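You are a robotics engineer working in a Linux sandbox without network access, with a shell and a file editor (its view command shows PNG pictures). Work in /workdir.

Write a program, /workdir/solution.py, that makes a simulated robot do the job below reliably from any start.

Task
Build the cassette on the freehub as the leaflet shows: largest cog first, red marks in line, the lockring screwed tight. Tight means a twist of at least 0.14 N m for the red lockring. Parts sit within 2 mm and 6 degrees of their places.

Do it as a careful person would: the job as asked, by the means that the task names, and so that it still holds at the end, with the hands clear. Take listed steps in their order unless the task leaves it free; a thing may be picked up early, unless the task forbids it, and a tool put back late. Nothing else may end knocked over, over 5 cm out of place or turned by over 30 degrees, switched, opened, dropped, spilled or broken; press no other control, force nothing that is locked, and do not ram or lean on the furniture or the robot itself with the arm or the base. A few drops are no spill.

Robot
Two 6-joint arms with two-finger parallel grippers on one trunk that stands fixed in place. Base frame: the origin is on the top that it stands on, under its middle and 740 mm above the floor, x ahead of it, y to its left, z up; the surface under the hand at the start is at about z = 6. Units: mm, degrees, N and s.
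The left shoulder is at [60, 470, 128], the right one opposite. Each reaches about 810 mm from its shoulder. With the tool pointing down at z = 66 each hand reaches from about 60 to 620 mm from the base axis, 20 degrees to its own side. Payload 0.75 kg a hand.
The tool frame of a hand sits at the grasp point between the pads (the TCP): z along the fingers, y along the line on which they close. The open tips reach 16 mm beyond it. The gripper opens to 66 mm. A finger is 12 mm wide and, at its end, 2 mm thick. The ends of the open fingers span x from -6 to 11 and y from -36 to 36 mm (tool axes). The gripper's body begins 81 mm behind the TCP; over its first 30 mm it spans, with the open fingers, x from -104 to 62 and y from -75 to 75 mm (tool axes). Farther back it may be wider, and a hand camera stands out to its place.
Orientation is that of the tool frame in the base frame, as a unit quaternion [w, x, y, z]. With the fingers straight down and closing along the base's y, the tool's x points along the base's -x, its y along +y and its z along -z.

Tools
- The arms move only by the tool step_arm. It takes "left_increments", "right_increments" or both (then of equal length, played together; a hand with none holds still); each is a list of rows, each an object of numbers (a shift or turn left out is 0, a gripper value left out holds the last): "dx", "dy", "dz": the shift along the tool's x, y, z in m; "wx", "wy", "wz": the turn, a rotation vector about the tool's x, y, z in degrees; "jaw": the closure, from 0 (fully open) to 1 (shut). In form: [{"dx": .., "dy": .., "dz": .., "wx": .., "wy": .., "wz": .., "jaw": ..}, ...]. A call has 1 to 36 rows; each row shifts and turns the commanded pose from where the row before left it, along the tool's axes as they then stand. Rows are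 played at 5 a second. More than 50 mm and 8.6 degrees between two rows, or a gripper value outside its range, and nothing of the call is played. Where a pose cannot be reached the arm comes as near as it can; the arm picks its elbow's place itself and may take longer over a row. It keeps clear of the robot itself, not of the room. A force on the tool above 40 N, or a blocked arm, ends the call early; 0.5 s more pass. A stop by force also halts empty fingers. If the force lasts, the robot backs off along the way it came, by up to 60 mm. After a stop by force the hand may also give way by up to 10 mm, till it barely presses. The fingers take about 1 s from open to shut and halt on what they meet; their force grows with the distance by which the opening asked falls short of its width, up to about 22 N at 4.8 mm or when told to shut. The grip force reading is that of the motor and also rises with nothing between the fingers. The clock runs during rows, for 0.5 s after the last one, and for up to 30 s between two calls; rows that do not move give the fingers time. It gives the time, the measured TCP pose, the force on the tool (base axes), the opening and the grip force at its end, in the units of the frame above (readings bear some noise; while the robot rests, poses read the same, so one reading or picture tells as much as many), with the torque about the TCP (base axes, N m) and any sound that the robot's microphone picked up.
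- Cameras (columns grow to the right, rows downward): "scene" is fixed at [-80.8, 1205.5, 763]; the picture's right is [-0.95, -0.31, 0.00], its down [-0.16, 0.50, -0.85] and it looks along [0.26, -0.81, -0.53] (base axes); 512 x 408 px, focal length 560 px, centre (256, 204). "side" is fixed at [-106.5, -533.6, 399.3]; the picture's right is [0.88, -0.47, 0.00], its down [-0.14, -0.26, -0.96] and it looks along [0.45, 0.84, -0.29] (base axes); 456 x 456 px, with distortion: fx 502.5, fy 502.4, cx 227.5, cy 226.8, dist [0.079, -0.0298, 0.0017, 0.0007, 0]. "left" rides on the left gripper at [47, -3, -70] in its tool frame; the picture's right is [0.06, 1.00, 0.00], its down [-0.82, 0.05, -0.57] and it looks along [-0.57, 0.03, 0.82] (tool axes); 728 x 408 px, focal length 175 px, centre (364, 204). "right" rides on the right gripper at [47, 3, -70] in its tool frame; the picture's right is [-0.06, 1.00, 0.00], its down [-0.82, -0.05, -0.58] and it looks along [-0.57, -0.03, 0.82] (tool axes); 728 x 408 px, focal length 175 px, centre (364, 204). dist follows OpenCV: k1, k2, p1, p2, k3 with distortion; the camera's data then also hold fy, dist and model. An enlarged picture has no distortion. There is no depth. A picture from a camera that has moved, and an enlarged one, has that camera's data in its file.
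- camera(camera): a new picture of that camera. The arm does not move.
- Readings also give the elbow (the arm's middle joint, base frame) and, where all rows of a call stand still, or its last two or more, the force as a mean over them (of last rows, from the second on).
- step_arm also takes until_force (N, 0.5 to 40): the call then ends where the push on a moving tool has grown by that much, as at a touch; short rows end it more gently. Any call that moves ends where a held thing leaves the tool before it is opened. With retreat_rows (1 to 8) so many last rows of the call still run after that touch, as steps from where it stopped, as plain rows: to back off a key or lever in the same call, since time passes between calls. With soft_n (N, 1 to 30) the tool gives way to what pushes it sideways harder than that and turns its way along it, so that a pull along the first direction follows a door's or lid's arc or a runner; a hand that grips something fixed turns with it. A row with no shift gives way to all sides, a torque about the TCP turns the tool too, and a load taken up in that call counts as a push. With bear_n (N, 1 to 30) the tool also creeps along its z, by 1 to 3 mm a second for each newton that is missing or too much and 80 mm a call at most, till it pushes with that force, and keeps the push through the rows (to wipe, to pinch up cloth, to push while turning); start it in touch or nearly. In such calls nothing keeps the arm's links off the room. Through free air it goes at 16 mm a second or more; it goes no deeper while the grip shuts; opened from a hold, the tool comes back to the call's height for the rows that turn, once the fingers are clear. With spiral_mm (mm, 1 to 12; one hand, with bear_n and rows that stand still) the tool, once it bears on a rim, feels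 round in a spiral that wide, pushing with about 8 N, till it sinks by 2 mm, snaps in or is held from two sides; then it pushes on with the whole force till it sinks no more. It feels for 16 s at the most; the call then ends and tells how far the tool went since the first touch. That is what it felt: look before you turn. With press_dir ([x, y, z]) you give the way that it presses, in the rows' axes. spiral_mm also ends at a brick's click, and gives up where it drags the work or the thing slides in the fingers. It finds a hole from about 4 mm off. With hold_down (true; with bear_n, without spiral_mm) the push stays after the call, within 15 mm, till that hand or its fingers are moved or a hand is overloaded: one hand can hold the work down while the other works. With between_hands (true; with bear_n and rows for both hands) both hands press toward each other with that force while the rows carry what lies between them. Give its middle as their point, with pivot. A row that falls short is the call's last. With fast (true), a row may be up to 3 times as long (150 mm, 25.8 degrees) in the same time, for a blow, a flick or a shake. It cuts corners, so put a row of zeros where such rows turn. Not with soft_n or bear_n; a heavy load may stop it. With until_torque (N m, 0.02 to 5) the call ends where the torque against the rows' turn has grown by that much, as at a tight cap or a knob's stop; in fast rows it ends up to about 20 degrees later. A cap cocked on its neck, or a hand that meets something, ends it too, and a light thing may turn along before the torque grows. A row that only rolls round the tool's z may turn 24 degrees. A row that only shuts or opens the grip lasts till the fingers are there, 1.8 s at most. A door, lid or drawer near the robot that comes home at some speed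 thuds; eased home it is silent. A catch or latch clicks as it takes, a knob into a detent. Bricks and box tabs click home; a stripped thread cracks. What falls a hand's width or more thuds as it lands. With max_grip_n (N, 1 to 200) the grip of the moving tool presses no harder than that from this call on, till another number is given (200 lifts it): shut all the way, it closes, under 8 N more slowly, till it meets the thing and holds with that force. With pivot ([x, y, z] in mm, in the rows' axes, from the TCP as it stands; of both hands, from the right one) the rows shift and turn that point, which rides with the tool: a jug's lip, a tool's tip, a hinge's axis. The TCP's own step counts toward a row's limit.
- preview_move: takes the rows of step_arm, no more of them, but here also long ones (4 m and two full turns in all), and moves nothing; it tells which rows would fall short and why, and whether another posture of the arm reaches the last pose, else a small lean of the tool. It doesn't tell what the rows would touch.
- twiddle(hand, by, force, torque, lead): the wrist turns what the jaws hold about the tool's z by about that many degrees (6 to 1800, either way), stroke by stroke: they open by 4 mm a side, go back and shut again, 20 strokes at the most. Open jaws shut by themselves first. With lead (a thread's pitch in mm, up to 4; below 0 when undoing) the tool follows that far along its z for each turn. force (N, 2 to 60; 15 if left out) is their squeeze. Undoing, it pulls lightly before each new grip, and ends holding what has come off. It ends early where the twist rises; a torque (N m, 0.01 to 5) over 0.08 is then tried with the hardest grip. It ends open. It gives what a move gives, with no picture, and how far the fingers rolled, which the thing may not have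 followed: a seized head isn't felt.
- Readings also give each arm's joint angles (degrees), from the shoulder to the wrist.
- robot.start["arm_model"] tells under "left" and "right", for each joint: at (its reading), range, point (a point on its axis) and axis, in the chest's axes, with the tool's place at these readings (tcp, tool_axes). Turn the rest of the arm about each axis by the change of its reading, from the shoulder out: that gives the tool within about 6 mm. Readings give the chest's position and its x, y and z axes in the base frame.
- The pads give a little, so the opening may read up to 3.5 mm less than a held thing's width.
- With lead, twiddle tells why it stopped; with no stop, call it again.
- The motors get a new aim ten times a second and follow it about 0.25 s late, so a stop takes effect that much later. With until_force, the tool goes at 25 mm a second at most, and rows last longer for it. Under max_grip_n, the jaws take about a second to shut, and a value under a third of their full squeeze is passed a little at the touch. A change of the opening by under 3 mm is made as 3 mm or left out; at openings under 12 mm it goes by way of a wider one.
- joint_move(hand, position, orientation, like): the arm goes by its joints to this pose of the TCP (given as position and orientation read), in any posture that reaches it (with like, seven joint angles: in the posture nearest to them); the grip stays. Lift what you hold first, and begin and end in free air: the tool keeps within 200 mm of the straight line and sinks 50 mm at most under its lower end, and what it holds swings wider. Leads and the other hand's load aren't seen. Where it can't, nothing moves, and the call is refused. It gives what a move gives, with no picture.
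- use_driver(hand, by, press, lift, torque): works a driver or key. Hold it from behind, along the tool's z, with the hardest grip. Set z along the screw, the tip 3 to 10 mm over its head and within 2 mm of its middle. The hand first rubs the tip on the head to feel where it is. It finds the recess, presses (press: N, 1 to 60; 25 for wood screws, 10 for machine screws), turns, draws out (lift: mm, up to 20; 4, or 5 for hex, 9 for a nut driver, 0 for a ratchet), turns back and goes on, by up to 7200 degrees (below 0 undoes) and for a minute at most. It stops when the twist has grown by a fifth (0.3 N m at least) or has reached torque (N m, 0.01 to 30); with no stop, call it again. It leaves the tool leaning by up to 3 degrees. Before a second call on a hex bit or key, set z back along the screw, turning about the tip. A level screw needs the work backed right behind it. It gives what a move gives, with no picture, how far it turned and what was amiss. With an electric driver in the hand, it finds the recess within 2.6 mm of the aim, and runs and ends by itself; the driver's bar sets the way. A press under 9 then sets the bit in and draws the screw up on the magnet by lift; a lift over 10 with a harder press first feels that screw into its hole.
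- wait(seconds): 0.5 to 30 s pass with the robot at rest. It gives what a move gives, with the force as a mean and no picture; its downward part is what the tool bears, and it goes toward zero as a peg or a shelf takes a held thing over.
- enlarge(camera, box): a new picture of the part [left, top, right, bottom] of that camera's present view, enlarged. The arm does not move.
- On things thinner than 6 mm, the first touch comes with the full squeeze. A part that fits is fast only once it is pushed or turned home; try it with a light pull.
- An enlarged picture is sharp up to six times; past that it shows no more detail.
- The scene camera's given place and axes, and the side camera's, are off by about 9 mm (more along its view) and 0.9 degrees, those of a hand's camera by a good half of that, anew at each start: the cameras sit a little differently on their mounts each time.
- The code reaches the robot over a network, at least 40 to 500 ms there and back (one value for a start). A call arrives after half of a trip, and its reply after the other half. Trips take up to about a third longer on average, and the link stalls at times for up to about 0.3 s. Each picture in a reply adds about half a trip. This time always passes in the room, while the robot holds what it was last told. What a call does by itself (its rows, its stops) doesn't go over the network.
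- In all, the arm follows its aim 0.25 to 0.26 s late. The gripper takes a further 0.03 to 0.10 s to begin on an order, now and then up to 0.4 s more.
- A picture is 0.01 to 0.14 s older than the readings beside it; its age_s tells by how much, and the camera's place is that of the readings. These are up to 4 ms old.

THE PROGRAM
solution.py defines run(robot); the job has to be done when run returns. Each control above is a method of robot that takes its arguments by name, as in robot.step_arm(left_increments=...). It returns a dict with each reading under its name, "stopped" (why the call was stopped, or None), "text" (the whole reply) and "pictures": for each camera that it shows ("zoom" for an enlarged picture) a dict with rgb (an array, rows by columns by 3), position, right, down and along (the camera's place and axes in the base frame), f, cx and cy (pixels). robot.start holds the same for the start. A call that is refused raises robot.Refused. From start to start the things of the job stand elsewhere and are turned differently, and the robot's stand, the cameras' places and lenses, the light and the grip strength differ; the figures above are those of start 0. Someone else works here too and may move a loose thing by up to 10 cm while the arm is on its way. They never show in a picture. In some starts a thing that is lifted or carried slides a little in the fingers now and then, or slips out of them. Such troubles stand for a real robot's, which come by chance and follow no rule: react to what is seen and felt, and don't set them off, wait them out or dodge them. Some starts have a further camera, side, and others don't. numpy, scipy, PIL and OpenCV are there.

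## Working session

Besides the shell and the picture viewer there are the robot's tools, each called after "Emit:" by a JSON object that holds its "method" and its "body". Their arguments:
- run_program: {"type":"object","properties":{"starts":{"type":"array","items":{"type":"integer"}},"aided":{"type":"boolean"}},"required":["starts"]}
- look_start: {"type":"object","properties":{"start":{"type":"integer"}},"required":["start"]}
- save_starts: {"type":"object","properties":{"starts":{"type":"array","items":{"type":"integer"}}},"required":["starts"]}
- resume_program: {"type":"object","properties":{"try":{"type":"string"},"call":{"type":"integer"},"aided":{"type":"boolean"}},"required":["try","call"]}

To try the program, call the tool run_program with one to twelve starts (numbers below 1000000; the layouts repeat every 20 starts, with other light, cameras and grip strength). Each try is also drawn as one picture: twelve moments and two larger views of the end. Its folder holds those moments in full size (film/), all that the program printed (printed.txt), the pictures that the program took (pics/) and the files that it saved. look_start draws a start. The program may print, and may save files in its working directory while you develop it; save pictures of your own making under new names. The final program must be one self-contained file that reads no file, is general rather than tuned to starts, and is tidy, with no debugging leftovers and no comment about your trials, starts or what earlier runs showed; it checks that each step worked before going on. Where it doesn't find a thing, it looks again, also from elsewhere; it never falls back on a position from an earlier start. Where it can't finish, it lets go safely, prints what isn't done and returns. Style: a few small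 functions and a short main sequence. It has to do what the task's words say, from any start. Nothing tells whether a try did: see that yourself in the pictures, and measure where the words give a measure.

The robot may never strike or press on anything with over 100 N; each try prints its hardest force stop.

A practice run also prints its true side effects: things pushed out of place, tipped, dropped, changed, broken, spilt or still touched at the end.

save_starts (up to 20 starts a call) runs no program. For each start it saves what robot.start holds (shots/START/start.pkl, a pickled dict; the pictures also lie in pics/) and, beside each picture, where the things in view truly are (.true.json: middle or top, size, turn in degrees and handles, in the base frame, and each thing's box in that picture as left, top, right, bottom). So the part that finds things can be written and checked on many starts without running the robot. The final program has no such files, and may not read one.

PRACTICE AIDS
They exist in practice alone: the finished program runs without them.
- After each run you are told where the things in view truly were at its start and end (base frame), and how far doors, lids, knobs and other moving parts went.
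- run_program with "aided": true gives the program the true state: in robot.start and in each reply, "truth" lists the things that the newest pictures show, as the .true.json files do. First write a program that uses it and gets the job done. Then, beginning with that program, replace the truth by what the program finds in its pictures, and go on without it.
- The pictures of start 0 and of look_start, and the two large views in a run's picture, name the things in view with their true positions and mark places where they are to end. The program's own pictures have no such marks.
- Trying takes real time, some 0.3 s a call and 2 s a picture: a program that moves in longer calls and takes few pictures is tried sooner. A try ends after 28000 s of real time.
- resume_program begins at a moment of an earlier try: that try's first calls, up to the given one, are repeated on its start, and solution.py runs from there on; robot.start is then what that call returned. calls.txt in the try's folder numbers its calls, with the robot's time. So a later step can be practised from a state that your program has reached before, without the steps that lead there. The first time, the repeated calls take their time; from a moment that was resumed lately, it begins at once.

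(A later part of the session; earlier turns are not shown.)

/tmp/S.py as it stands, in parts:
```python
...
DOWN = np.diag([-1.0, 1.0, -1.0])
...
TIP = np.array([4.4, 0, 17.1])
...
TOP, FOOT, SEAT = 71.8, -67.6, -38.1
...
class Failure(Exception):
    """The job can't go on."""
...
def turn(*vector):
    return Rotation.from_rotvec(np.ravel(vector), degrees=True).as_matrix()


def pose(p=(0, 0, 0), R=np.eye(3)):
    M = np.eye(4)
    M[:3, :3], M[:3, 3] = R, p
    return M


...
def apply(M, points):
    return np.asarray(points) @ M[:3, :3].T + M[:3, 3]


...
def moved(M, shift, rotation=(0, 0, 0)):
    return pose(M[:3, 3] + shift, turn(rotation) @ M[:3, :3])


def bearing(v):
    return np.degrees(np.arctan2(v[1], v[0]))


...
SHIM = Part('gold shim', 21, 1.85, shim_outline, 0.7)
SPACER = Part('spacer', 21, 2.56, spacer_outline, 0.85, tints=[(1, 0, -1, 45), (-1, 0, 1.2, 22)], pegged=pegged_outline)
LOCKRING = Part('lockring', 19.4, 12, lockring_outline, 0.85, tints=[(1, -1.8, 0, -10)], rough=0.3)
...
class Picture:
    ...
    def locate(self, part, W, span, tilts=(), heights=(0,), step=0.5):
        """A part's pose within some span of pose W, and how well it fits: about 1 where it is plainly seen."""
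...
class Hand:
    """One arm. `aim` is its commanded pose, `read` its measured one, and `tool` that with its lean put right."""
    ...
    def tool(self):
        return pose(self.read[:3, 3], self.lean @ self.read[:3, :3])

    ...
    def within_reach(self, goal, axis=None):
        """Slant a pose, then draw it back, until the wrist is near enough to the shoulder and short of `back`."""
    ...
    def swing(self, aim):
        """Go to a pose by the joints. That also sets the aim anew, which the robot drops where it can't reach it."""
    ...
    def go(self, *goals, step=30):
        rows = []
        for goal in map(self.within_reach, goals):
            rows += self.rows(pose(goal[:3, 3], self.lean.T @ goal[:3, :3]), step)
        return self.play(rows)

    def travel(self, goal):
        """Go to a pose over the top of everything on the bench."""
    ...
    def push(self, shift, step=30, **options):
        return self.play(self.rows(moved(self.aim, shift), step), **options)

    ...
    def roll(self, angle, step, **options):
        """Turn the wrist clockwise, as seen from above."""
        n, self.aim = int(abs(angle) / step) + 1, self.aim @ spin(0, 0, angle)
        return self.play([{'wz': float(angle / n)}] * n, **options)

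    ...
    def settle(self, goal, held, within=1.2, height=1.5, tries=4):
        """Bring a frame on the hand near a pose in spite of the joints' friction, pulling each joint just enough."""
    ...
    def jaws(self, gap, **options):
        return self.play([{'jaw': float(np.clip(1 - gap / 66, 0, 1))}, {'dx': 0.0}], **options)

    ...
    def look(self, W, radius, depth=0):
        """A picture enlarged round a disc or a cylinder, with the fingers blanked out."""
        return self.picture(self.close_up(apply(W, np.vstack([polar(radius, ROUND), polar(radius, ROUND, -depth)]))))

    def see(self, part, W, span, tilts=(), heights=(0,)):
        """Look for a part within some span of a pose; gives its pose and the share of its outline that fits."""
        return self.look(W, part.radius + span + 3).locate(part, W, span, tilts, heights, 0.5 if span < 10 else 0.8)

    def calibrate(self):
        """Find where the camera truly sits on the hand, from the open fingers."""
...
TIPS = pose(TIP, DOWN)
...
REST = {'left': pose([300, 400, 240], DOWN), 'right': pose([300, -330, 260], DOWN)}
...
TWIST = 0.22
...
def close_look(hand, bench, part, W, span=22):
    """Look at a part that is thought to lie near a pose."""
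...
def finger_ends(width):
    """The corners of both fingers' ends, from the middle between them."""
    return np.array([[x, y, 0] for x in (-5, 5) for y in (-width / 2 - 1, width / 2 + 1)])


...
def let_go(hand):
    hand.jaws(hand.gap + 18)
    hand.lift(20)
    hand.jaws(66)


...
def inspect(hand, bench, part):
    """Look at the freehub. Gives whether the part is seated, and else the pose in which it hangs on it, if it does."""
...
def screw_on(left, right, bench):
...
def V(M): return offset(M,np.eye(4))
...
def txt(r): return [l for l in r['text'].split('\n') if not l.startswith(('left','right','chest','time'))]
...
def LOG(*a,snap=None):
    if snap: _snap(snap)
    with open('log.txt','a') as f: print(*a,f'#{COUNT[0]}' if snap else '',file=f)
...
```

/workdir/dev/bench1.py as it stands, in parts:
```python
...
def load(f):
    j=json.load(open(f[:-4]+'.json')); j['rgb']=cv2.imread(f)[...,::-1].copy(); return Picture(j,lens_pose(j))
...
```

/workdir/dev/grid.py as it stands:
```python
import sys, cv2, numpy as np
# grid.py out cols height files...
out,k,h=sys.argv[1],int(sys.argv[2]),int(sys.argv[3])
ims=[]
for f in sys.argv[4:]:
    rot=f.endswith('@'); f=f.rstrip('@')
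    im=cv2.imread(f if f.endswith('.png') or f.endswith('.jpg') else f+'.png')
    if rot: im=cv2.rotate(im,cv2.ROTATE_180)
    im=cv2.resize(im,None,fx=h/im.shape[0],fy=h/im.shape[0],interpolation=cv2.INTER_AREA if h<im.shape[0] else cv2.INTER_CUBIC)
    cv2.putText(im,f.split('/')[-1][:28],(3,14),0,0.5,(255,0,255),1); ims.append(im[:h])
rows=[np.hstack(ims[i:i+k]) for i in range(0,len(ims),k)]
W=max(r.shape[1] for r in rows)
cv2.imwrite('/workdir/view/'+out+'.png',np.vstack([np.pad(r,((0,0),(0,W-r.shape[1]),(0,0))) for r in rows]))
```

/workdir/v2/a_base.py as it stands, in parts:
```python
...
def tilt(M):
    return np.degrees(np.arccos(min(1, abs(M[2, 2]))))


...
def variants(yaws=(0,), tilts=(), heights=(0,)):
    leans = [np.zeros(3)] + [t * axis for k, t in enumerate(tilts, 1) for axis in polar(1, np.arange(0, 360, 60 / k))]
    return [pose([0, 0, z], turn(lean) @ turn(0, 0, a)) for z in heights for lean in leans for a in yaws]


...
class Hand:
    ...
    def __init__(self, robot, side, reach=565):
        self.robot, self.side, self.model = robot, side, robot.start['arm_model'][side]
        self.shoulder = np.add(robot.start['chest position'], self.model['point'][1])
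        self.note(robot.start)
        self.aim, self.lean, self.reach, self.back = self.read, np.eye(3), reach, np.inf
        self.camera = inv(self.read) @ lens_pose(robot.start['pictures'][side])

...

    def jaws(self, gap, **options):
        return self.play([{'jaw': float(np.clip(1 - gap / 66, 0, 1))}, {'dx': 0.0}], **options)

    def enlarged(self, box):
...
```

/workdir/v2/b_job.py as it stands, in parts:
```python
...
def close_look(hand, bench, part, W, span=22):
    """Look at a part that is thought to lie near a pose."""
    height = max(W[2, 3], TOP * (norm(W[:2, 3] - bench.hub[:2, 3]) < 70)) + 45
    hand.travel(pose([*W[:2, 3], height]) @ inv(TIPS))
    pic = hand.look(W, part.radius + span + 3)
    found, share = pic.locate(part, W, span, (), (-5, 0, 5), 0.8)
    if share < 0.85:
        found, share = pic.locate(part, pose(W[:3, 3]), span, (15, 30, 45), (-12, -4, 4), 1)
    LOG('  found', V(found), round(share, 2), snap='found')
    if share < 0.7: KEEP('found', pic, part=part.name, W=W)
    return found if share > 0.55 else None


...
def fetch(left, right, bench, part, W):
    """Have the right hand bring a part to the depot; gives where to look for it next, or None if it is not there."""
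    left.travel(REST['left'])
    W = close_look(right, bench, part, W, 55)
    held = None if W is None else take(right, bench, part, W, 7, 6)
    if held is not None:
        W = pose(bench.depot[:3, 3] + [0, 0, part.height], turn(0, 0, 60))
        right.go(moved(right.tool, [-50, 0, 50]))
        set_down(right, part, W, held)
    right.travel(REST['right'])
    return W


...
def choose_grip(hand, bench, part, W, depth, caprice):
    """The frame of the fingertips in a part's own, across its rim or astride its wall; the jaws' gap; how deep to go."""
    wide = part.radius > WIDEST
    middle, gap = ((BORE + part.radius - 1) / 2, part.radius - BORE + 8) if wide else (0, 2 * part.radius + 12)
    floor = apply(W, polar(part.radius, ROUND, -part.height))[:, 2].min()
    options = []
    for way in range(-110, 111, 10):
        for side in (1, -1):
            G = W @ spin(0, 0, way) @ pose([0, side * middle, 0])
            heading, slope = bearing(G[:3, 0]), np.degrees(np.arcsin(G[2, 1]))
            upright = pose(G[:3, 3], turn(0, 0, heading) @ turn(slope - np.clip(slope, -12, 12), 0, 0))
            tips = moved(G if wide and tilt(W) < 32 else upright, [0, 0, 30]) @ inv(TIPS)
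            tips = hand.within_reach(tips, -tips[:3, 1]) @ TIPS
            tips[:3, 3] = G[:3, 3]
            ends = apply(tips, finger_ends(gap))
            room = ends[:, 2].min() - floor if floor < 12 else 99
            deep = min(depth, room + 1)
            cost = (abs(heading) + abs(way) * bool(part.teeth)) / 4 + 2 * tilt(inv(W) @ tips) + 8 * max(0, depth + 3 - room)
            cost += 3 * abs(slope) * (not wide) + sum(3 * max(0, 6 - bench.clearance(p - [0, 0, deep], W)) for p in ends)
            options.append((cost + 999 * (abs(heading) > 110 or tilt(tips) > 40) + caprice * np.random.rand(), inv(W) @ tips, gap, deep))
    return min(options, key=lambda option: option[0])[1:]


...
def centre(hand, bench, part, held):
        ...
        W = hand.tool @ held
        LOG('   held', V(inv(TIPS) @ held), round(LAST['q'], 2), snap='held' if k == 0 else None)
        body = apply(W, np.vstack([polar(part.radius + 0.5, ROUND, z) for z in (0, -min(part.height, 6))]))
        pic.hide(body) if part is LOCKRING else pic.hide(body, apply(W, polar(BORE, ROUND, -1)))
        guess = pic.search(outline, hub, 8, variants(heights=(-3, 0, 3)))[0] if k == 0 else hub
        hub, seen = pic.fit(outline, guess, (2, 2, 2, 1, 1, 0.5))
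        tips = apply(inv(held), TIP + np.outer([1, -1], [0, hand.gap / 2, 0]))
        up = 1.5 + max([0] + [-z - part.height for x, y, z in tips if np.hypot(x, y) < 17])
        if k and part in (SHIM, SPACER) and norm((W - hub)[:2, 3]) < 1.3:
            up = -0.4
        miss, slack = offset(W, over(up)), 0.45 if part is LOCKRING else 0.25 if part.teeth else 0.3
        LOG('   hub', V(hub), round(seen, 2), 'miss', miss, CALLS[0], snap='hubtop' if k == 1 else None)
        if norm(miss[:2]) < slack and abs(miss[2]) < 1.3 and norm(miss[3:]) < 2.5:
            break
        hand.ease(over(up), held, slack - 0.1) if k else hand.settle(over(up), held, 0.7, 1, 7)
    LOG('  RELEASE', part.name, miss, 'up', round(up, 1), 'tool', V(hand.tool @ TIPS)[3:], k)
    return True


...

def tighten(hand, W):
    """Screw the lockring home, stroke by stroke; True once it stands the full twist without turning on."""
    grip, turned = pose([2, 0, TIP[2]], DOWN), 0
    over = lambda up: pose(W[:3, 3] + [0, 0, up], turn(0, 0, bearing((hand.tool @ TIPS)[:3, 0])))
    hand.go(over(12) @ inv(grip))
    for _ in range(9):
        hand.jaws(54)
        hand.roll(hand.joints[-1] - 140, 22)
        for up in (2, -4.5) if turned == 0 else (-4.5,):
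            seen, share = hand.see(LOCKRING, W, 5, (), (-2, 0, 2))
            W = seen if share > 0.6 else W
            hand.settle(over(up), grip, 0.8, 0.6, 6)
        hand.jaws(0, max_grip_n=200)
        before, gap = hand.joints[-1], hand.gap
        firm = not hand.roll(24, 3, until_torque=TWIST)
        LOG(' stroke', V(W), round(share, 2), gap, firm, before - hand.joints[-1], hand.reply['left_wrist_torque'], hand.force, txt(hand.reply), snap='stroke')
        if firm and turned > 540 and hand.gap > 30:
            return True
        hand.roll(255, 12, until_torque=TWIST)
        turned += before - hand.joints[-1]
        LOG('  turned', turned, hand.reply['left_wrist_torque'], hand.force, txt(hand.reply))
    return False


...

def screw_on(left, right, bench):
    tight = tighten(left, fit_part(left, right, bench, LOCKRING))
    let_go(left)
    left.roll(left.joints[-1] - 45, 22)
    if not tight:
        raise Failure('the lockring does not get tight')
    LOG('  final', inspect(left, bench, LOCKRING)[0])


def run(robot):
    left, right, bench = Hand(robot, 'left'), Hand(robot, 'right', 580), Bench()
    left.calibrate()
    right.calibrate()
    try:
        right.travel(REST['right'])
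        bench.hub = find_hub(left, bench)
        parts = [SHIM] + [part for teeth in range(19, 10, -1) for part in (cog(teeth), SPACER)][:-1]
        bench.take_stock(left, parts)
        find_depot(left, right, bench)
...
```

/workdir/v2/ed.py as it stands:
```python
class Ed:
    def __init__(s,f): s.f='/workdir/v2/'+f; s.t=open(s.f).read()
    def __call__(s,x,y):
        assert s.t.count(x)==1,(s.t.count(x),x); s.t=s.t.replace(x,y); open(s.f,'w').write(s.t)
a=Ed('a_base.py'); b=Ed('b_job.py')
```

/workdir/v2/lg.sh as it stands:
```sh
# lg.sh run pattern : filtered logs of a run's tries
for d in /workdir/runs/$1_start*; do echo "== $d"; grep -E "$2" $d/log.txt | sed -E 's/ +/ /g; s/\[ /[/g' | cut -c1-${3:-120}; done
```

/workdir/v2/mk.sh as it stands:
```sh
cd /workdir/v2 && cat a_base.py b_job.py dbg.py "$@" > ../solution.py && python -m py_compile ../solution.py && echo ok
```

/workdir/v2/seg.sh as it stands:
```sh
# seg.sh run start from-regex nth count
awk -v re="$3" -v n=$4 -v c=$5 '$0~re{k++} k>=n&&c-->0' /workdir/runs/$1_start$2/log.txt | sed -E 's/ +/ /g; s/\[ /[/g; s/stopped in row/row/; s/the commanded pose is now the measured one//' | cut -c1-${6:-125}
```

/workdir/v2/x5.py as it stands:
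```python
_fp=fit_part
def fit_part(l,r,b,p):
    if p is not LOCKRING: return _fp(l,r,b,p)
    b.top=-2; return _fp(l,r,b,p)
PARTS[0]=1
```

View /workdir/view/out.png

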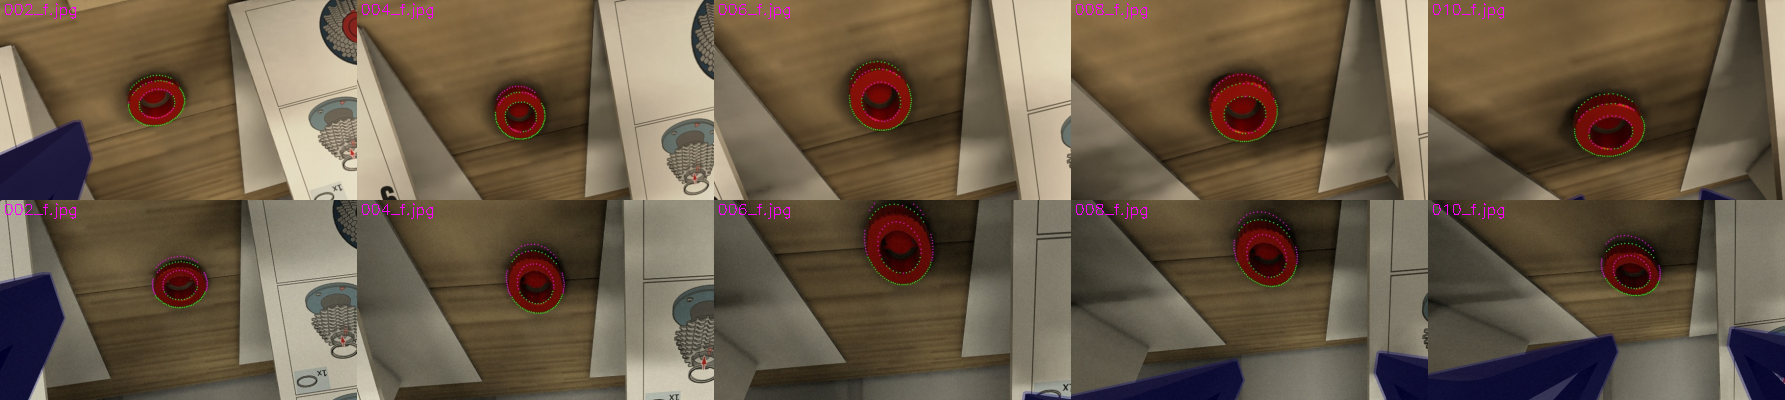

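```bash
cd /workdir; cat > v2/x7.py <<'E'
def resumed(robot):
    robot.start['pictures']={s:robot.camera(camera=s)['pictures'][s] for s in ('left','right')}
    robot.start.setdefault('arm_model',pickle.load(open('/workdir/shots/0/start.pkl','rb'))['arm_model'])
    return Hand(robot, 'left'), Hand(robot, 'right', 580)
def run(robot):
    left, right = resumed(robot)
    right.calibrate()
    right.swing(right.read)
    right.back=440
    goal=pose([582,-36,51])@inv(TIPS)
    raised = lambda M: moved(M, [0, 0, max(0, 135 - M[2, 3])])
    for g in (raised(right.tool),raised(goal),moved(goal,[0,0,30]),goal,goal):
        right.go(g)
        pic=right.look(pose([620,-40,0]),100)
        M,q=pic.locate(LOCKRING,pose([620,-40,12]),100,(),(-6,0,6),1)
        LOG(V(right.tool@TIPS),V(M),q,right.force,right.joints,snap='f')
E
sh v2/mk.sh x7.py
```

```text
ok
```

Emit:
{"method": "resume_program", "body": {"try": "041_start6", "call": 107}}

```text
start 6: the program ran to its end; ended at 236 s after 15 calls; force stops 0; side effects: none; picture: runs/043_start6/film.png
truly, at the start (base frame, mm): gold base shim middle [295.0, 30.0, 21.0], turned -90.0 degrees; nineteen-tooth cog middle [245.0, 355.0, 21.0], turned -98.0 degrees; black cog spacer middle [225.0, 100.0, 21.0], turned -90.0 degrees; eighteen-tooth cog middle [455.0, 145.0, 21.0], turned -91.0 degrees; black cog spacer middle [225.0, 30.0, 21.0], turned -90.0 degrees; seventeen-tooth cog middle [350.0, 465.0, 21.0], turned -84.0 degrees; black cog spacer middle [225.0, -40.0, 21.0], turned -90.0 degrees; sixteen-tooth cog middle [455.0, 355.0, 21.0], turned -94.0 degrees; black cog spacer middle [295.0, 100.0, 21.0], turned -90.0 degrees; fifteen-tooth cog middle [455.0, 45.0, 21.0], turned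 -87.0 degrees; black cog spacer middle [295.0, -40.0, 21.0], turned -90.0 degrees; fourteen-tooth cog middle [455.0, 465.0, 21.0], turned -97.0 degrees; black cog spacer middle [365.0, 100.0, 21.0], turned -90.0 degrees; thirteen-tooth cog middle [245.0, 465.0, 21.0], turned -90.0 degrees; black cog spacer middle [365.0, 30.0, 21.0], turned -90.0 degrees; twelve-tooth cog middle [350.0, 355.0, 21.0], turned -83.0 degrees
truly, at the end (base frame, mm): gold base shim middle [310.0, 215.0, 35.0], turned -13.0 degrees; nineteen-tooth cog middle [245.0, 355.0, 21.0], turned -98.0 degrees; black cog spacer middle [225.0, 100.0, 21.0], turned -90.0 degrees; eighteen-tooth cog middle [455.0, 145.0, 21.0], turned -91.0 degrees; black cog spacer middle [225.0, 30.0, 21.0], turned -90.0 degrees; seventeen-tooth cog middle [350.0, 465.0, 21.0], turned -84.0 degrees; black cog spacer middle [225.0, -40.0, 21.0], turned -90.0 degrees; sixteen-tooth cog middle [455.0, 355.0, 21.0], turned -94.0 degrees; black cog spacer middle [295.0, 100.0, 21.0], turned -90.0 degrees; fifteen-tooth cog middle [455.0, 45.0, 21.0], turned -87.0 degrees; black cog spacer middle [295.0, -40.0, 21.0], turned -90.0 degrees; fourteen-tooth cog middle [455.0, 465.0, 21.0], turned -97.0 degrees; black cog spacer middle [365.0, 100.0, 21.0], turned -90.0 degrees; thirteen-tooth cog middle [245.0, 465.0, 21.0], turned -90.0 degrees; black cog spacer middle [365.0, 30.0, 21.0], turned -90.0 degrees; twelve-tooth cog middle [350.0, 355.0, 21.0], turned -83.0 degrees
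```

```bash
cd /workdir; sh v2/lg.sh 043 . 190; python dev/grid.py out 5 220 runs/043_start6/00?_f.jpg
```

```text
== /workdir/runs/043_start6
[294.87 -332.69 242. -4.01 -3.55 -0.23] [523.45 -36.09 6.22 -0.35 0.03 0. ] 0 [0.2 0.2 1.8] [34.0, -16.1, 0.0, 101.2, -5.3, 94.3, 33.7] #1
[565.15 -36.33 108.22 5.37 -39.01 -1.87] [583.83 -51.86 9.72 -5.09 -4.24 0.01] 0.8159392789373815 [-12.4 -14.6 -1.7] [48.3, 46.7, 0.0, 45.5, -29.1, 59.7, 58.7] #2
[577.19 -33.76 73.85 5.61 -39.16 -1.75] [582.23 -48.15 10.18 -4.99 -4.28 0. ] 0.8254269449715371 [-6.7 -6. 2.3] [47.5, 50.3, 0.0, 45.4, -29.8, 55.9, 60.0] #3
[586.66 -35.8 42.63 5.5 -39.05 -1.75] [686.67 -72.81 5.48 -3.85 0.26 -0.01] 0.3806228373702422 [-9.1 -8.9 2.2] [46.7, 53.5, 0.0, 45.3, -30.5, 53.0, 60.9] #4
[586.79 -35.79 42.55 5.49 -39.16 -1.64] [688.25 -73.01 6.33 -3.85 -3.21 0. ] 0.4295051353874883 [-7.8 -8.5 2.2] [46.7, 53.5, 0.0, 45.2, -30.5, 53.0, 60.9] #5
```

View /workdir/view/out.png

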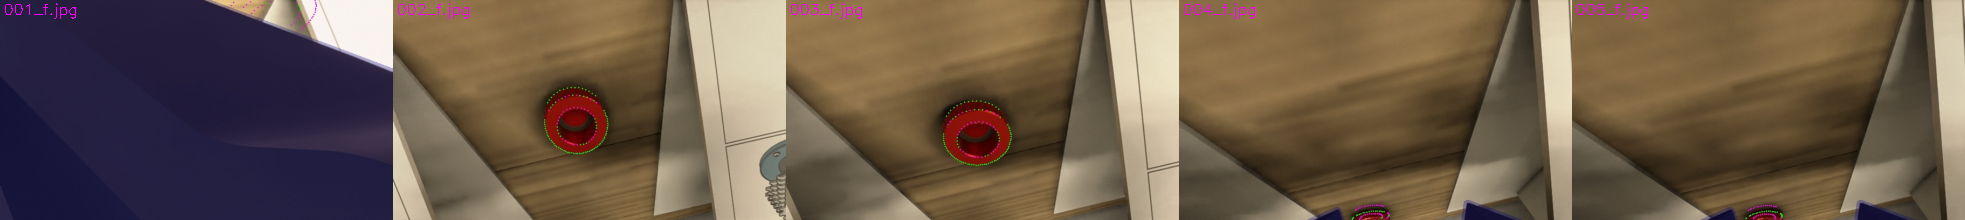

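```bash
cd /workdir/v2
cp a_base.py a_base_v7.py; cp b_job.py b_job_v7.py; python - <<'E'
from ed import *
a("""        self.force = np.array(reply[self.side + '_wrist_force'])
""","""        self.force = np.array(reply[self.side + '_wrist_force'])
        self.twist = -self.read[:3, 2] @ reply[self.side + '_wrist_torque']
""")
a("if tilt(goal) < 40 else","if tilt(goal) < 44 else")
b("variants(range(-20, 21, 10), (3,), (-6, 0, 6))","variants((-12, 0, 12), (3, 6, 9), (-6, 0, 6))")
b("TWIST = 0.22\n","TWIST = 0.15\n")
# obstacle side, reach
b("        self.back, self.depot = np.inf, None","        self.back, self.edge, self.depot = np.inf, -np.inf, None")
b("        self.back = max(W[0, 3] for W in self.pegs)\n","        self.back, self.edge = max(W[0, 3] for W in self.pegs), min(W[1, 3] for W in self.pegs)\n")
b("""            tips[:3, 3] = G[:3, 3]
""","""            short = norm(tips[:3, 3] - G[:3, 3]) > 45
            tips[:3, 3] = G[:3, 3]
""")
E
grep -n "within_reach" *.py | grep -v _v | grep -v old
```

```text
a_base.py:289:    def within_reach(self, goal, axis=None):
a_base.py:335:        for goal in map(self.within_reach, goals):
b_job.py:142:            far = W[0, 3] > bench.back + 25 or W[1, 3] < 0 and tilt(left.within_reach(pose(W[:3, 3], DOWN))) > SLANT
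b_job.py:188:            tips = hand.within_reach(tips, -tips[:3, 1]) @ TIPS
```

```bash
cd /workdir; sh v2/seg.sh 041 14 "held \[" 3 12 150 | tail -12; grep -h "LOCK\|RELEASE lock" runs/04[01]_*/log.txt runs/039*/log.txt | sed -E 's/ +/ /g' | cut -c1-75 | awk '/RELEASE/{printf "\n%s", substr($0,18,26)} /LOCK/{printf " |%s", substr($0,7,42)}'
```

```text
 [ 0.02 0.24 0.9 -0.38 -0. |[ 0.34 -0.15 6.23 0.14 -1.4 -0. ] 0.95 #29 |[ 0.78 -0.11 3.17 0.19 -0.75 0.02] 0.97 #3
 [-0.32 -0.3 0.87 -0.3 -0. |[ 0.56 0.16 5.99 0.36 -1.32 0.06] 0.92 #30 |[ 0.66 -0.14 3.3 0.12 -1.17 -0.03] 0.91 #3
 [-0.08 -0.23 -0.93 -0.06  |[ 0.95 0.29 6.06 -0.03 -0.71 -0. ] 0.98 #2 |[ 0.9 0.09 3.13 0.1 -0.45 -0.01] 0.99 #31
 [ 0.33 0.07 0.09 -0.11 -0 |[ 0.72 0.31 6.38 -0.03 -0.5 0. ] 1.02 #18 |[ 2.41 0.57 3.17 -0.18 0.62 -0.01] 1.02 #2
 [-0.01 0.13 -0.39 0.55 -0 |[ 0.79 -0.02 6.1 0.1 -0.69 -0.04] 0.97 #29 |[ 0.96 -0.08 2.87 0.03 -0.67 0.02] 0.97 #3
 [ 0.11 0.19 -0.61 -0.01 - |[ 0.73 0.15 5.85 0.21 -0.84 0.01] 0.98 #35 |[ 0.67 0.16 2.77 0.31 -0.87 0.04] 1.0 #41
 [ 0. -0.26 0.31 -0.24 -0. |[ 1.7 0.37 5.98 0.16 -0.16 -0.01] 0.96 #33 |[ 2.17 0.66 3.17 -0.03 0.39 -0.03] 1.0 #39
 [-0.16 0.04 0.45 -0.16 -0 |[ 2.94 -0.34 8.25 6.1 5.61 -0.26] 0.9 #24
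 [-0.01 -0.31 0.22 0.12 -0 |[ 0.57 0.35 5.83 -0.01 -1.44 -0. ] 0.93 #2 |[ 0.75 0.25 3.29 0.07 -0.46 -0.02] 0.99 #3
 [ 0.02 -0.36 -0.71 -0.02  |[ 1.78 0.05 5.9 0.04 -0.02 0.01] 0.93 #18 |[ 1.77 0.2 2.61 0.26 -0.26 -0.01] 0.91 #24
 [ 0.02 0.27 -0.19 -0.32 - |[ 0.67 -0.18 6.28 0.38 -0.67 -0. ] 0.99 #1 |[2.18 0.42 3.14 0.11 0.36 0.01] 0.95 #24
 [ 0.19 -0.18 0.16 -0. -0. |[ 0.71 0.59 6.2 0.08 -0.61 -0.01] 0.88 #36 |[ 0.34 0.57 2.91 0.06 -0.69 0. ] 0.91 #43
 [-0.33 -0.02 0.45 -0.12 - |[-3.9 -2.39 10.91 10.26 5.23 -0.07] 0 #36
 [-0.32 -0.19 0.33 -0.15 0 |[ 1.46 0.27 6.16 -0.01 -0.2 -0. ] 1.01 #35
 [-0.14 -0.26 0.61 0.16 -0 |[ 0.71 0.11 6.41 -0.07 -0.68 0. ] 1.02 #36 |[ 0.73 -0.06 3.12 -0.13 -0.77 -0.03] 1.02 
 [ 0.21 -0.1 -0.28 0.33 0. |[ 0.51 0.48 6.24 -0.19 -0.88 0.03] 0.95 #2 |[ 0.35 0.46 3.29 -0.11 -0.85 -0.02] 1.0 #3
 [-0.26 0.23 0.01 -0.16 -0 |[ 0.42 0.25 6.53 -0.07 -0.73 0.04] 0.97 #1 |[ 0.78 0.13 3.23 -0.02 -0.5 -0. ] 0.98 #22
 [-0.24 -0.3 -0.94 0.49 0. |[ 0.82 0.63 5.85 -0.03 -0.85 -0.02] 0.97 # |[ 0.57 0.5 3.03 -0.21 -0.66 0.03] 0.93 #46
 [ 0.23 0.28 -0.74 -0.16 - |[ 1.42 0.21 6.39 -0.01 0.03 -0.01] 1.02 #1 |[1.5 0.14 3.14 0.15 0.07 0. ] 0.93 #161
 [ 0.17 0.21 -0.85 0.02 1. |[ 0.56 -0.31 7.9 -0.01 -0.2 -0. ] 1.09 #14 |[ 0.85 -0.16 3.98 -0. -0.01 0.01] 1.04 #15
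 [ 0.26 0.08 0.03 0.87 0.1 |[ 1.36 0.02 6.67 0.24 -0.1 0. ] 0.92 #134 |[ 1.05 0.07 3.85 0.13 0.11 -0. ] 0.98 #140awk: warning: escape sequence `\[' treated as plain `['
awk: cmd. line:1: (FILENAME=/workdir/runs/041_start14/log.txt FNR=1) fatal: invalid regexp: unbalanced [: /held [/
```

```bash
cd /workdir/v2; python - <<'E'
from ed import *
b("""            tips = moved(G if wide and tilt(W) < 32 else upright, [0, 0, 30]) @ inv(TIPS)
            tips = hand.within_reach(tips, -tips[:3, 1]) @ TIPS
            short = norm(tips[:3, 3] - G[:3, 3]) > 45
            tips[:3, 3] = G[:3, 3]
            ends = apply(tips, finger_ends(gap))
""","""            wanted = moved(G if wide and tilt(W) < 32 else upright, [0, 0, 30]) @ inv(TIPS)
            reached = hand.within_reach(wanted, -wanted[:3, 1])
            if norm((reached - wanted)[:3, 3]) > 8 or abs(heading) > 110:
                continue
            tips = pose(G[:3, 3], (reached @ TIPS)[:3, :3])
            ends, lens = apply(tips, finger_ends(gap)), tips @ inv(TIPS) @ hand.camera
""")
b("""            options.append((cost + 999 * (abs(heading) > 110 or tilt(tips) > 40) + caprice * np.random.rand(), inv(W) @ tips, gap, deep))
""","""            cost += 2 * max(0, bench.edge - 55 - lens[1, 3]) + 5 * max(0, tilt(tips) - 40)
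            options.append((cost + caprice * np.random.rand(), inv(W) @ tips, gap, deep))
    if not options:
        raise Failure(f'the {part.name} lies out of reach')
""")
b("""    height = max(W[2, 3], TOP * (norm(W[:2, 3] - bench.hub[:2, 3]) < 70)) + 45
""","""    height = max(W[2, 3], TOP * (norm(W[:2, 3] - bench.hub[:2, 3]) < 70 or W[0, 3] > bench.back + 60)) + 45
""")
b("W = close_look(right, bench, part, W, 55)","W = close_look(right, bench, part, W, 90)")
b("right.go(moved(right.tool, [-50, 0, 50]))","right.go(right.tool @ pose([0, 0, -60]))")
b("""        if k and part in (SHIM, SPACER) and norm((W - hub)[:2, 3]) < 1.3:
            up = -0.4
""","""        if k and not part.teeth and norm((W - hub)[:2, 3]) < 1.3:
            up = -2 if part is LOCKRING else -0.4
""")
t=b.t; i=t.index("def tighten("); j=t.index("def fit_part(")
b(t[i:j],'''def stroke(hand, twists):
    """Turn the wrist on, slowly at first, until the lockring resists; gives how far, and whether it did."""
    start = hand.joints[-1]
    for angle, step in [(24, 3)] + 6 * [(42, 9)]:
        stopped = not hand.roll(angle, step, until_torque=TWIST + 0.07)
        twists.append(hand.twist)
        if hand.gap < 30 or stopped or hand.twist > np.median(twists) + TWIST:
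            return start - hand.joints[-1], hand.gap > 30
    return start - hand.joints[-1], False


def tighten(hand, W):
    """Screw the lockring home; True once it has stood the twist twice running, with a fresh grip between."""
    grip, turned, twists, firm = pose([2, 0, TIP[2]], DOWN), 0, [], False
    over = lambda up: pose(W[:3, 3] + [0, 0, up], turn(0, 0, bearing((hand.tool @ TIPS)[:3, 0])))
    for _ in range(10):
        if not 30 < hand.gap < 45:
            hand.go(over(12) @ inv(grip))
        hand.jaws(54)
        hand.roll(hand.joints[-1] - 140, 22)
        for up in (2, -4.5) if (hand.tool @ grip - W)[2, 3] > 3 else (-4.5,):
            seen, share = hand.see(LOCKRING, W, 5, (), (-2, 0, 2))
            W = seen if share > 0.6 else W
            hand.settle(over(up), grip, 0.8, 0.6, 6)
        hand.jaws(0, max_grip_n=200)
        was_firm, (angle, firm) = firm, stroke(hand, twists)
        LOG(' stroke', V(W), round(share, 2), hand.gap, firm, round(angle), np.array(twists[-7:]), hand.reply['left_finger_force'], txt(hand.reply), snap='stroke')
        turned += angle
        if was_firm and firm and angle < 30 and turned > 540:
            return True
    return False


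''')
b("""    tight = tighten(left, fit_part(left, right, bench, LOCKRING))
    let_go(left)
    left.roll(left.joints[-1] - 45, 22)
    if not tight:
        raise Failure('the lockring does not get tight')
    LOG('  final', inspect(left, bench, LOCKRING)[0])
""","""    tight = tighten(left, fit_part(left, right, bench, LOCKRING))
    let_go(left)
    left.roll(left.joints[-1] - 45, 22)
    if not (tight and inspect(left, bench, LOCKRING)[0]):
        raise Failure('the lockring does not get tight')


def withdraw(hand):
    \"\"\"Lower and let go of whatever the hand still holds, and take the hand out of the way.\"\"\"
    try:
        if hand.shut:
            hand.push([0, 0, 30 - hand.read[2, 3]], 10, until_force=15)
            let_go(hand)
        hand.travel(REST[hand.side])
    except (Failure, hand.robot.Refused) as failure:
        print(f'The {hand.side} hand may not be clear: {failure}')
""")
b("""        screw_on(left, right, bench)
        left.travel(REST['left'])
        LOG('DONE', left.reply['time'], CALLS[0])
    except Failure as failure:
        LOG('FAILED', failure)
""","""        screw_on(left, right, bench)
        LOG('DONE', left.reply['time'], CALLS[0])
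    except (Failure, robot.Refused) as failure:
        LOG('FAILED', failure)
        print(f'The cassette is not finished: {failure}.')
    withdraw(right)
    withdraw(left)
""")
a("""    def jaws(self, gap, **options):
""","""    def jaws(self, gap, **options):
        self.shut = gap == 0
""")
a("self.aim, self.lean, self.reach, self.back = self.read, np.eye(3), reach, np.inf","self.aim, self.lean, self.reach, self.back, self.shut = self.read, np.eye(3), reach, np.inf, False")
E
sh mk.sh x5.py
```

```text
ok
```

Emit:
{"method": "run_program", "body": {"starts": [11,14,15,16,18,26]}}

```text
start 11: the program ran to its end; ended at 2420 s after 1277 calls; force stops 0; side effects: none; picture: runs/044_start11/film.png
truly, at the start (base frame, mm): gold base shim middle [295.0, 30.0, 21.0], turned -90.0 degrees; nineteen-tooth cog middle [245.0, 355.0, 21.0], turned -98.0 degrees; black cog spacer middle [225.0, 100.0, 21.0], turned -90.0 degrees; eighteen-tooth cog middle [455.0, 145.0, 21.0], turned -91.0 degrees; black cog spacer middle [225.0, 30.0, 21.0], turned -90.0 degrees; seventeen-tooth cog middle [350.0, 465.0, 21.0], turned -84.0 degrees; black cog spacer middle [225.0, -40.0, 21.0], turned -90.0 degrees; sixteen-tooth cog middle [455.0, 355.0, 21.0], turned -94.0 degrees; black cog spacer middle [295.0, 100.0, 21.0], turned -90.0 degrees; fifteen-tooth cog middle [455.0, 45.0, 21.0], turned -87.0 degrees; black cog spacer middle [295.0, -40.0, 21.0], turned -90.0 degrees; fourteen-tooth cog middle [455.0, 465.0, 21.0], turned -97.0 degrees; black cog spacer middle [365.0, 100.0, 21.0], turned -90.0 degrees; thirteen-tooth cog middle [245.0, 465.0, 21.0], turned -90.0 degrees; black cog spacer middle [365.0, 30.0, 21.0], turned -90.0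 degrees; twelve-tooth cog middle [350.0, 355.0, 21.0], turned -83.0 degrees
truly, at the end (base frame, mm): gold base shim middle [310.0, 215.0, 35.0], turned -94.0 degrees; nineteen-tooth cog middle [245.0, 355.0, 21.0], turned -98.0 degrees; black cog spacer middle [225.0, 100.0, 21.0], turned -90.0 degrees; eighteen-tooth cog middle [455.0, 145.0, 21.0], turned -91.0 degrees; black cog spacer middle [225.0, 30.0, 21.0], turned -90.0 degrees; seventeen-tooth cog middle [350.0, 465.0, 21.0], turned -84.0 degrees; black cog spacer middle [225.0, -40.0, 21.0], turned -90.0 degrees; sixteen-tooth cog middle [455.0, 355.0, 21.0], turned -94.0 degrees; black cog spacer middle [295.0, 100.0, 21.0], turned -90.0 degrees; fifteen-tooth cog middle [455.0, 45.0, 21.0], turned -87.0 degrees; black cog spacer middle [295.0, -40.0, 21.0], turned -90.0 degrees; fourteen-tooth cog middle [455.0, 465.0, 21.0], turned -97.0 degrees; black cog spacer middle [365.0, 100.0, 21.0], turned -90.0 degrees; thirteen-tooth cog middle [245.0, 465.0, 21.0], turned -90.0 degrees; black cog spacer middle [365.0, 30.0, 21.0], turned -90.0 degrees; twelve-tooth cog middle [350.0, 355.0, 21.0], turned -83.0 degrees

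start 14: the program ran to its end; ended at 838 s after 432 calls; force stops 0; side effects: none; picture: runs/044_start14/film.png
truly, at the start (base frame, mm): gold base shim middle [295.0, 30.0, 21.0], turned -90.0 degrees; nineteen-tooth cog middle [245.0, 355.0, 21.0], turned -98.0 degrees; black cog spacer middle [225.0, 100.0, 21.0], turned -90.0 degrees; eighteen-tooth cog middle [455.0, 145.0, 21.0], turned -91.0 degrees; black cog spacer middle [225.0, 30.0, 21.0], turned -90.0 degrees; seventeen-tooth cog middle [350.0, 465.0, 21.0], turned -84.0 degrees; black cog spacer middle [225.0, -40.0, 21.0], turned -90.0 degrees; sixteen-tooth cog middle [455.0, 355.0, 21.0], turned -94.0 degrees; black cog spacer middle [295.0, 100.0, 21.0], turned -90.0 degrees; fifteen-tooth cog middle [455.0, 45.0, 21.0], turned -87.0 degrees; black cog spacer middle [295.0, -40.0, 21.0], turned -90.0 degrees; fourteen-tooth cog middle [455.0, 465.0, 21.0], turned -97.0 degrees; black cog spacer middle [365.0, 100.0, 21.0], turned -90.0 degrees; thirteen-tooth cog middle [245.0, 465.0, 21.0], turned -90.0 degrees; black cog spacer middle [365.0, 30.0, 21.0], turned -90.0 degrees; twelve-tooth cog middle [350.0, 355.0, 21.0], turned -83.0 degrees
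truly, at the end (base frame, mm): gold base shim middle [310.0, 215.0, 35.0], turned -96.0 degrees; nineteen-tooth cog middle [245.0, 355.0, 21.0], turned -98.0 degrees; black cog spacer middle [225.0, 100.0, 21.0], turned -90.0 degrees; eighteen-tooth cog middle [455.0, 145.0, 21.0], turned -91.0 degrees; black cog spacer middle [225.0, 30.0, 21.0], turned -90.0 degrees; seventeen-tooth cog middle [350.0, 465.0, 21.0], turned -84.0 degrees; black cog spacer middle [225.0, -40.0, 21.0], turned -90.0 degrees; sixteen-tooth cog middle [455.0, 355.0, 21.0], turned -94.0 degrees; black cog spacer middle [295.0, 100.0, 21.0], turned -90.0 degrees; fifteen-tooth cog middle [455.0, 45.0, 21.0], turned -87.0 degrees; black cog spacer middle [295.0, -40.0, 21.0], turned -90.0 degrees; fourteen-tooth cog middle [455.0, 465.0, 21.0], turned -97.0 degrees; black cog spacer middle [365.0, 100.0, 21.0], turned -90.0 degrees; thirteen-tooth cog middle [245.0, 465.0, 21.0], turned -90.0 degrees; black cog spacer middle [365.0, 30.0, 21.0], turned -90.0 degrees; twelve-tooth cog middle [350.0, 355.0, 21.0], turned -83.0 degrees

start 15: the program ran to its end; ended at 514 s after 291 calls; force stops 0; side effects: none; picture: runs/044_start15/film.png
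truly, at the start (base frame, mm): gold base shim middle [295.0, 30.0, 21.0], turned -90.0 degrees; nineteen-tooth cog middle [245.0, 355.0, 21.0], turned -98.0 degrees; black cog spacer middle [225.0, 100.0, 21.0], turned -90.0 degrees; eighteen-tooth cog middle [455.0, 145.0, 21.0], turned -91.0 degrees; black cog spacer middle [225.0, 30.0, 21.0], turned -90.0 degrees; seventeen-tooth cog middle [350.0, 465.0, 21.0], turned -84.0 degrees; black cog spacer middle [225.0, -40.0, 21.0], turned -90.0 degrees; sixteen-tooth cog middle [455.0, 355.0, 21.0], turned -94.0 degrees; black cog spacer middle [295.0, 100.0, 21.0], turned -90.0 degrees; fifteen-tooth cog middle [455.0, 45.0, 21.0], turned -87.0 degrees; black cog spacer middle [295.0, -40.0, 21.0], turned -90.0 degrees; fourteen-tooth cog middle [455.0, 465.0, 21.0], turned -97.0 degrees; black cog spacer middle [365.0, 100.0, 21.0], turned -90.0 degrees; thirteen-tooth cog middle [245.0, 465.0, 21.0], turned -90.0 degrees; black cog spacer middle [365.0, 30.0, 21.0], turned -90.0 degrees; twelve-tooth cog middle [350.0, 355.0, 21.0], turned -83.0 degrees
truly, at the end (base frame, mm): gold base shim middle [310.0, 215.0, 35.0], turned -53.0 degrees; nineteen-tooth cog middle [245.0, 355.0, 21.0], turned -98.0 degrees; black cog spacer middle [225.0, 100.0, 21.0], turned -90.0 degrees; eighteen-tooth cog middle [455.0, 145.0, 21.0], turned -91.0 degrees; black cog spacer middle [225.0, 30.0, 21.0], turned -90.0 degrees; seventeen-tooth cog middle [350.0, 465.0, 21.0], turned -84.0 degrees; black cog spacer middle [225.0, -40.0, 21.0], turned -90.0 degrees; sixteen-tooth cog middle [455.0, 355.0, 21.0], turned -94.0 degrees; black cog spacer middle [295.0, 100.0, 21.0], turned -90.0 degrees; fifteen-tooth cog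 middle [455.0, 45.0, 21.0], turned -87.0 degrees; black cog spacer middle [295.0, -40.0, 21.0], turned -90.0 degrees; fourteen-tooth cog middle [455.0, 465.0, 21.0], turned -97.0 degrees; black cog spacer middle [365.0, 100.0, 21.0], turned -90.0 degrees; thirteen-tooth cog middle [245.0, 465.0, 21.0], turned -90.0 degrees; black cog spacer middle [365.0, 30.0, 21.0], turned -90.0 degrees; twelve-tooth cog middle [350.0, 355.0, 21.0], turned -83.0 degrees

start 16: the program ran to its end; ended at 597 s after 364 calls; force stops 0; side effects: none; picture: runs/044_start16/film.png
truly, at the start (base frame, mm): gold base shim middle [295.0, 30.0, 21.0], turned -90.0 degrees; nineteen-tooth cog middle [245.0, 355.0, 21.0], turned -98.0 degrees; black cog spacer middle [225.0, 100.0, 21.0], turned -90.0 degrees; eighteen-tooth cog middle [455.0, 145.0, 21.0], turned -91.0 degrees; black cog spacer middle [225.0, 30.0, 21.0], turned -90.0 degrees; seventeen-tooth cog middle [350.0, 465.0, 21.0], turned -84.0 degrees; black cog spacer middle [225.0, -40.0, 21.0], turned -90.0 degrees; sixteen-tooth cog middle [455.0, 355.0, 21.0], turned -94.0 degrees; black cog spacer middle [295.0, 100.0, 21.0], turned -90.0 degrees; fifteen-tooth cog middle [455.0, 45.0, 21.0], turned -87.0 degrees; black cog spacer middle [295.0, -40.0, 21.0], turned -90.0 degrees; fourteen-tooth cog middle [455.0, 465.0, 21.0], turned -97.0 degrees; black cog spacer middle [365.0, 100.0, 21.0], turned -90.0 degrees; thirteen-tooth cog middle [244.0, 466.0, 21.0], turned -91.0 degrees; black cog spacer middle [365.0, 30.0, 21.0], turned -90.0 degrees; twelve-tooth cog middle [350.0, 355.0, 21.0], turned -83.0 degrees
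truly, at the end (base frame, mm): gold base shim middle [310.0, 215.0, 35.0], turned -94.0 degrees; nineteen-tooth cog middle [245.0, 355.0, 21.0], turned -98.0 degrees; black cog spacer middle [225.0, 100.0, 21.0], turned -90.0 degrees; eighteen-tooth cog middle [455.0, 145.0, 21.0], turned -91.0 degrees; black cog spacer middle [225.0, 30.0, 21.0], turned -90.0 degrees; seventeen-tooth cog middle [350.0, 465.0, 21.0], turned -84.0 degrees; black cog spacer middle [225.0, -40.0, 21.0], turned -90.0 degrees; sixteen-tooth cog middle [455.0, 355.0, 21.0], turned -94.0 degrees; black cog spacer middle [295.0, 100.0, 21.0], turned -90.0 degrees; fifteen-tooth cog middle [455.0, 45.0, 21.0], turned -87.0 degrees; black cog spacer middle [295.0, -40.0, 21.0], turned -90.0 degrees; fourteen-tooth cog middle [455.0, 465.0, 21.0], turned -97.0 degrees; black cog spacer middle [365.0, 100.0, 21.0], turned -90.0 degrees; thirteen-tooth cog middle [244.0, 466.0, 21.0], turned -91.0 degrees; black cog spacer middle [365.0, 30.0, 21.0], turned -90.0 degrees; twelve-tooth cog middle [350.0, 355.0, 21.0], turned -83.0 degrees

start 18: the program ran to its end; ended at 478 s after 293 calls; force stops 0; side effects: none; picture: runs/044_start18/film.png
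truly, at the start (base frame, mm): gold base shim middle [295.0, 30.0, 21.0], turned -90.0 degrees; nineteen-tooth cog middle [245.0, 355.0, 21.0], turned -98.0 degrees; black cog spacer middle [225.0, 100.0, 21.0], turned -90.0 degrees; eighteen-tooth cog middle [455.0, 145.0, 21.0], turned -91.0 degrees; black cog spacer middle [225.0, 30.0, 21.0], turned -90.0 degrees; seventeen-tooth cog middle [350.0, 465.0, 21.0], turned -84.0 degrees; black cog spacer middle [225.0, -40.0, 21.0], turned -90.0 degrees; sixteen-tooth cog middle [455.0, 355.0, 21.0], turned -94.0 degrees; black cog spacer middle [295.0, 100.0, 21.0], turned -90.0 degrees; fifteen-tooth cog middle [455.0, 45.0, 21.0], turned -87.0 degrees; black cog spacer middle [295.0, -40.0, 21.0], turned -90.0 degrees; fourteen-tooth cog middle [455.0, 465.0, 21.0], turned -97.0 degrees; black cog spacer middle [365.0, 100.0, 21.0], turned -90.0 degrees; thirteen-tooth cog middle [245.0, 465.0, 21.0], turned -90.0 degrees; black cog spacer middle [365.0, 30.0, 21.0], turned -90.0 degrees; twelve-tooth cog middle [350.0, 355.0, 21.0], turned -83.0 degrees
truly, at the end (base frame, mm): gold base shim middle [310.0, 215.0, 35.0], turned -94.0 degrees; nineteen-tooth cog middle [245.0, 355.0, 21.0], turned -98.0 degrees; black cog spacer middle [225.0, 100.0, 21.0], turned -90.0 degrees; eighteen-tooth cog middle [455.0, 145.0, 21.0], turned -91.0 degrees; black cog spacer middle [225.0, 30.0, 21.0], turned -90.0 degrees; seventeen-tooth cog middle [350.0, 465.0, 21.0], turned -84.0 degrees; black cog spacer middle [225.0, -40.0, 21.0], turned -90.0 degrees; sixteen-tooth cog middle [455.0, 355.0, 21.0], turned -94.0 degrees; black cog spacer middle [295.0, 100.0, 21.0], turned -90.0 degrees; fifteen-tooth cog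 middle [455.0, 45.0, 21.0], turned -87.0 degrees; black cog spacer middle [284.0, 27.0, 19.0], turned 99.0 degrees; fourteen-tooth cog middle [455.0, 465.0, 21.0], turned -97.0 degrees; black cog spacer middle [365.0, 100.0, 21.0], turned -90.0 degrees; thirteen-tooth cog middle [245.0, 465.0, 21.0], turned -90.0 degrees; black cog spacer middle [365.0, 30.0, 21.0], turned -90.0 degrees; twelve-tooth cog middle [350.0, 355.0, 21.0], turned -83.0 degrees

start 26: the program ran to its end; ended at 371 s after 156 calls; force stops 0; side effects: none; picture: runs/044_start26/film.png
truly, at the start (base frame, mm): gold base shim middle [295.0, 30.0, 21.0], turned -90.0 degrees; nineteen-tooth cog middle [245.0, 355.0, 21.0], turned -98.0 degrees; black cog spacer middle [225.0, 100.0, 21.0], turned -90.0 degrees; eighteen-tooth cog middle [455.0, 145.0, 21.0], turned -91.0 degrees; black cog spacer middle [225.0, 30.0, 21.0], turned -90.0 degrees; seventeen-tooth cog middle [350.0, 465.0, 21.0], turned -84.0 degrees; black cog spacer middle [225.0, -40.0, 21.0], turned -90.0 degrees; sixteen-tooth cog middle [455.0, 355.0, 21.0], turned -94.0 degrees; black cog spacer middle [295.0, 100.0, 21.0], turned -90.0 degrees; fifteen-tooth cog middle [455.0, 45.0, 21.0], turned -87.0 degrees; black cog spacer middle [295.0, -40.0, 21.0], turned -90.0 degrees; fourteen-tooth cog middle [455.0, 465.0, 21.0], turned -97.0 degrees; black cog spacer middle [365.0, 100.0, 21.0], turned -90.0 degrees; thirteen-tooth cog middle [245.0, 465.0, 21.0], turned -90.0 degrees; black cog spacer middle [365.0, 30.0, 21.0], turned -90.0 degrees; twelve-tooth cog middle [350.0, 355.0, 21.0], turned -83.0 degrees
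truly, at the end (base frame, mm): gold base shim middle [310.0, 215.0, 35.0], turned -90.0 degrees; nineteen-tooth cog middle [245.0, 355.0, 21.0], turned -98.0 degrees; black cog spacer middle [225.0, 100.0, 21.0], turned -90.0 degrees; eighteen-tooth cog middle [455.0, 145.0, 21.0], turned -91.0 degrees; black cog spacer middle [225.0, 30.0, 21.0], turned -90.0 degrees; seventeen-tooth cog middle [350.0, 465.0, 21.0], turned -84.0 degrees; black cog spacer middle [225.0, -40.0, 21.0], turned -90.0 degrees; sixteen-tooth cog middle [455.0, 355.0, 21.0], turned -94.0 degrees; black cog spacer middle [295.0, 100.0, 21.0], turned -90.0 degrees; fifteen-tooth cog middle [455.0, 45.0, 21.0], turned -87.0 degrees; black cog spacer middle [295.0, -40.0, 21.0], turned -90.0 degrees; fourteen-tooth cog middle [455.0, 465.0, 21.0], turned -97.0 degrees; black cog spacer middle [365.0, 100.0, 21.0], turned -90.0 degrees; thirteen-tooth cog middle [245.0, 465.0, 21.0], turned -90.0 degrees; black cog spacer middle [365.0, 30.0, 21.0], turned -90.0 degrees; twelve-tooth cog middle [350.0, 355.0, 21.0], turned -83.0 degrees
The cassette is not finished: the lockring is not in sight.
```

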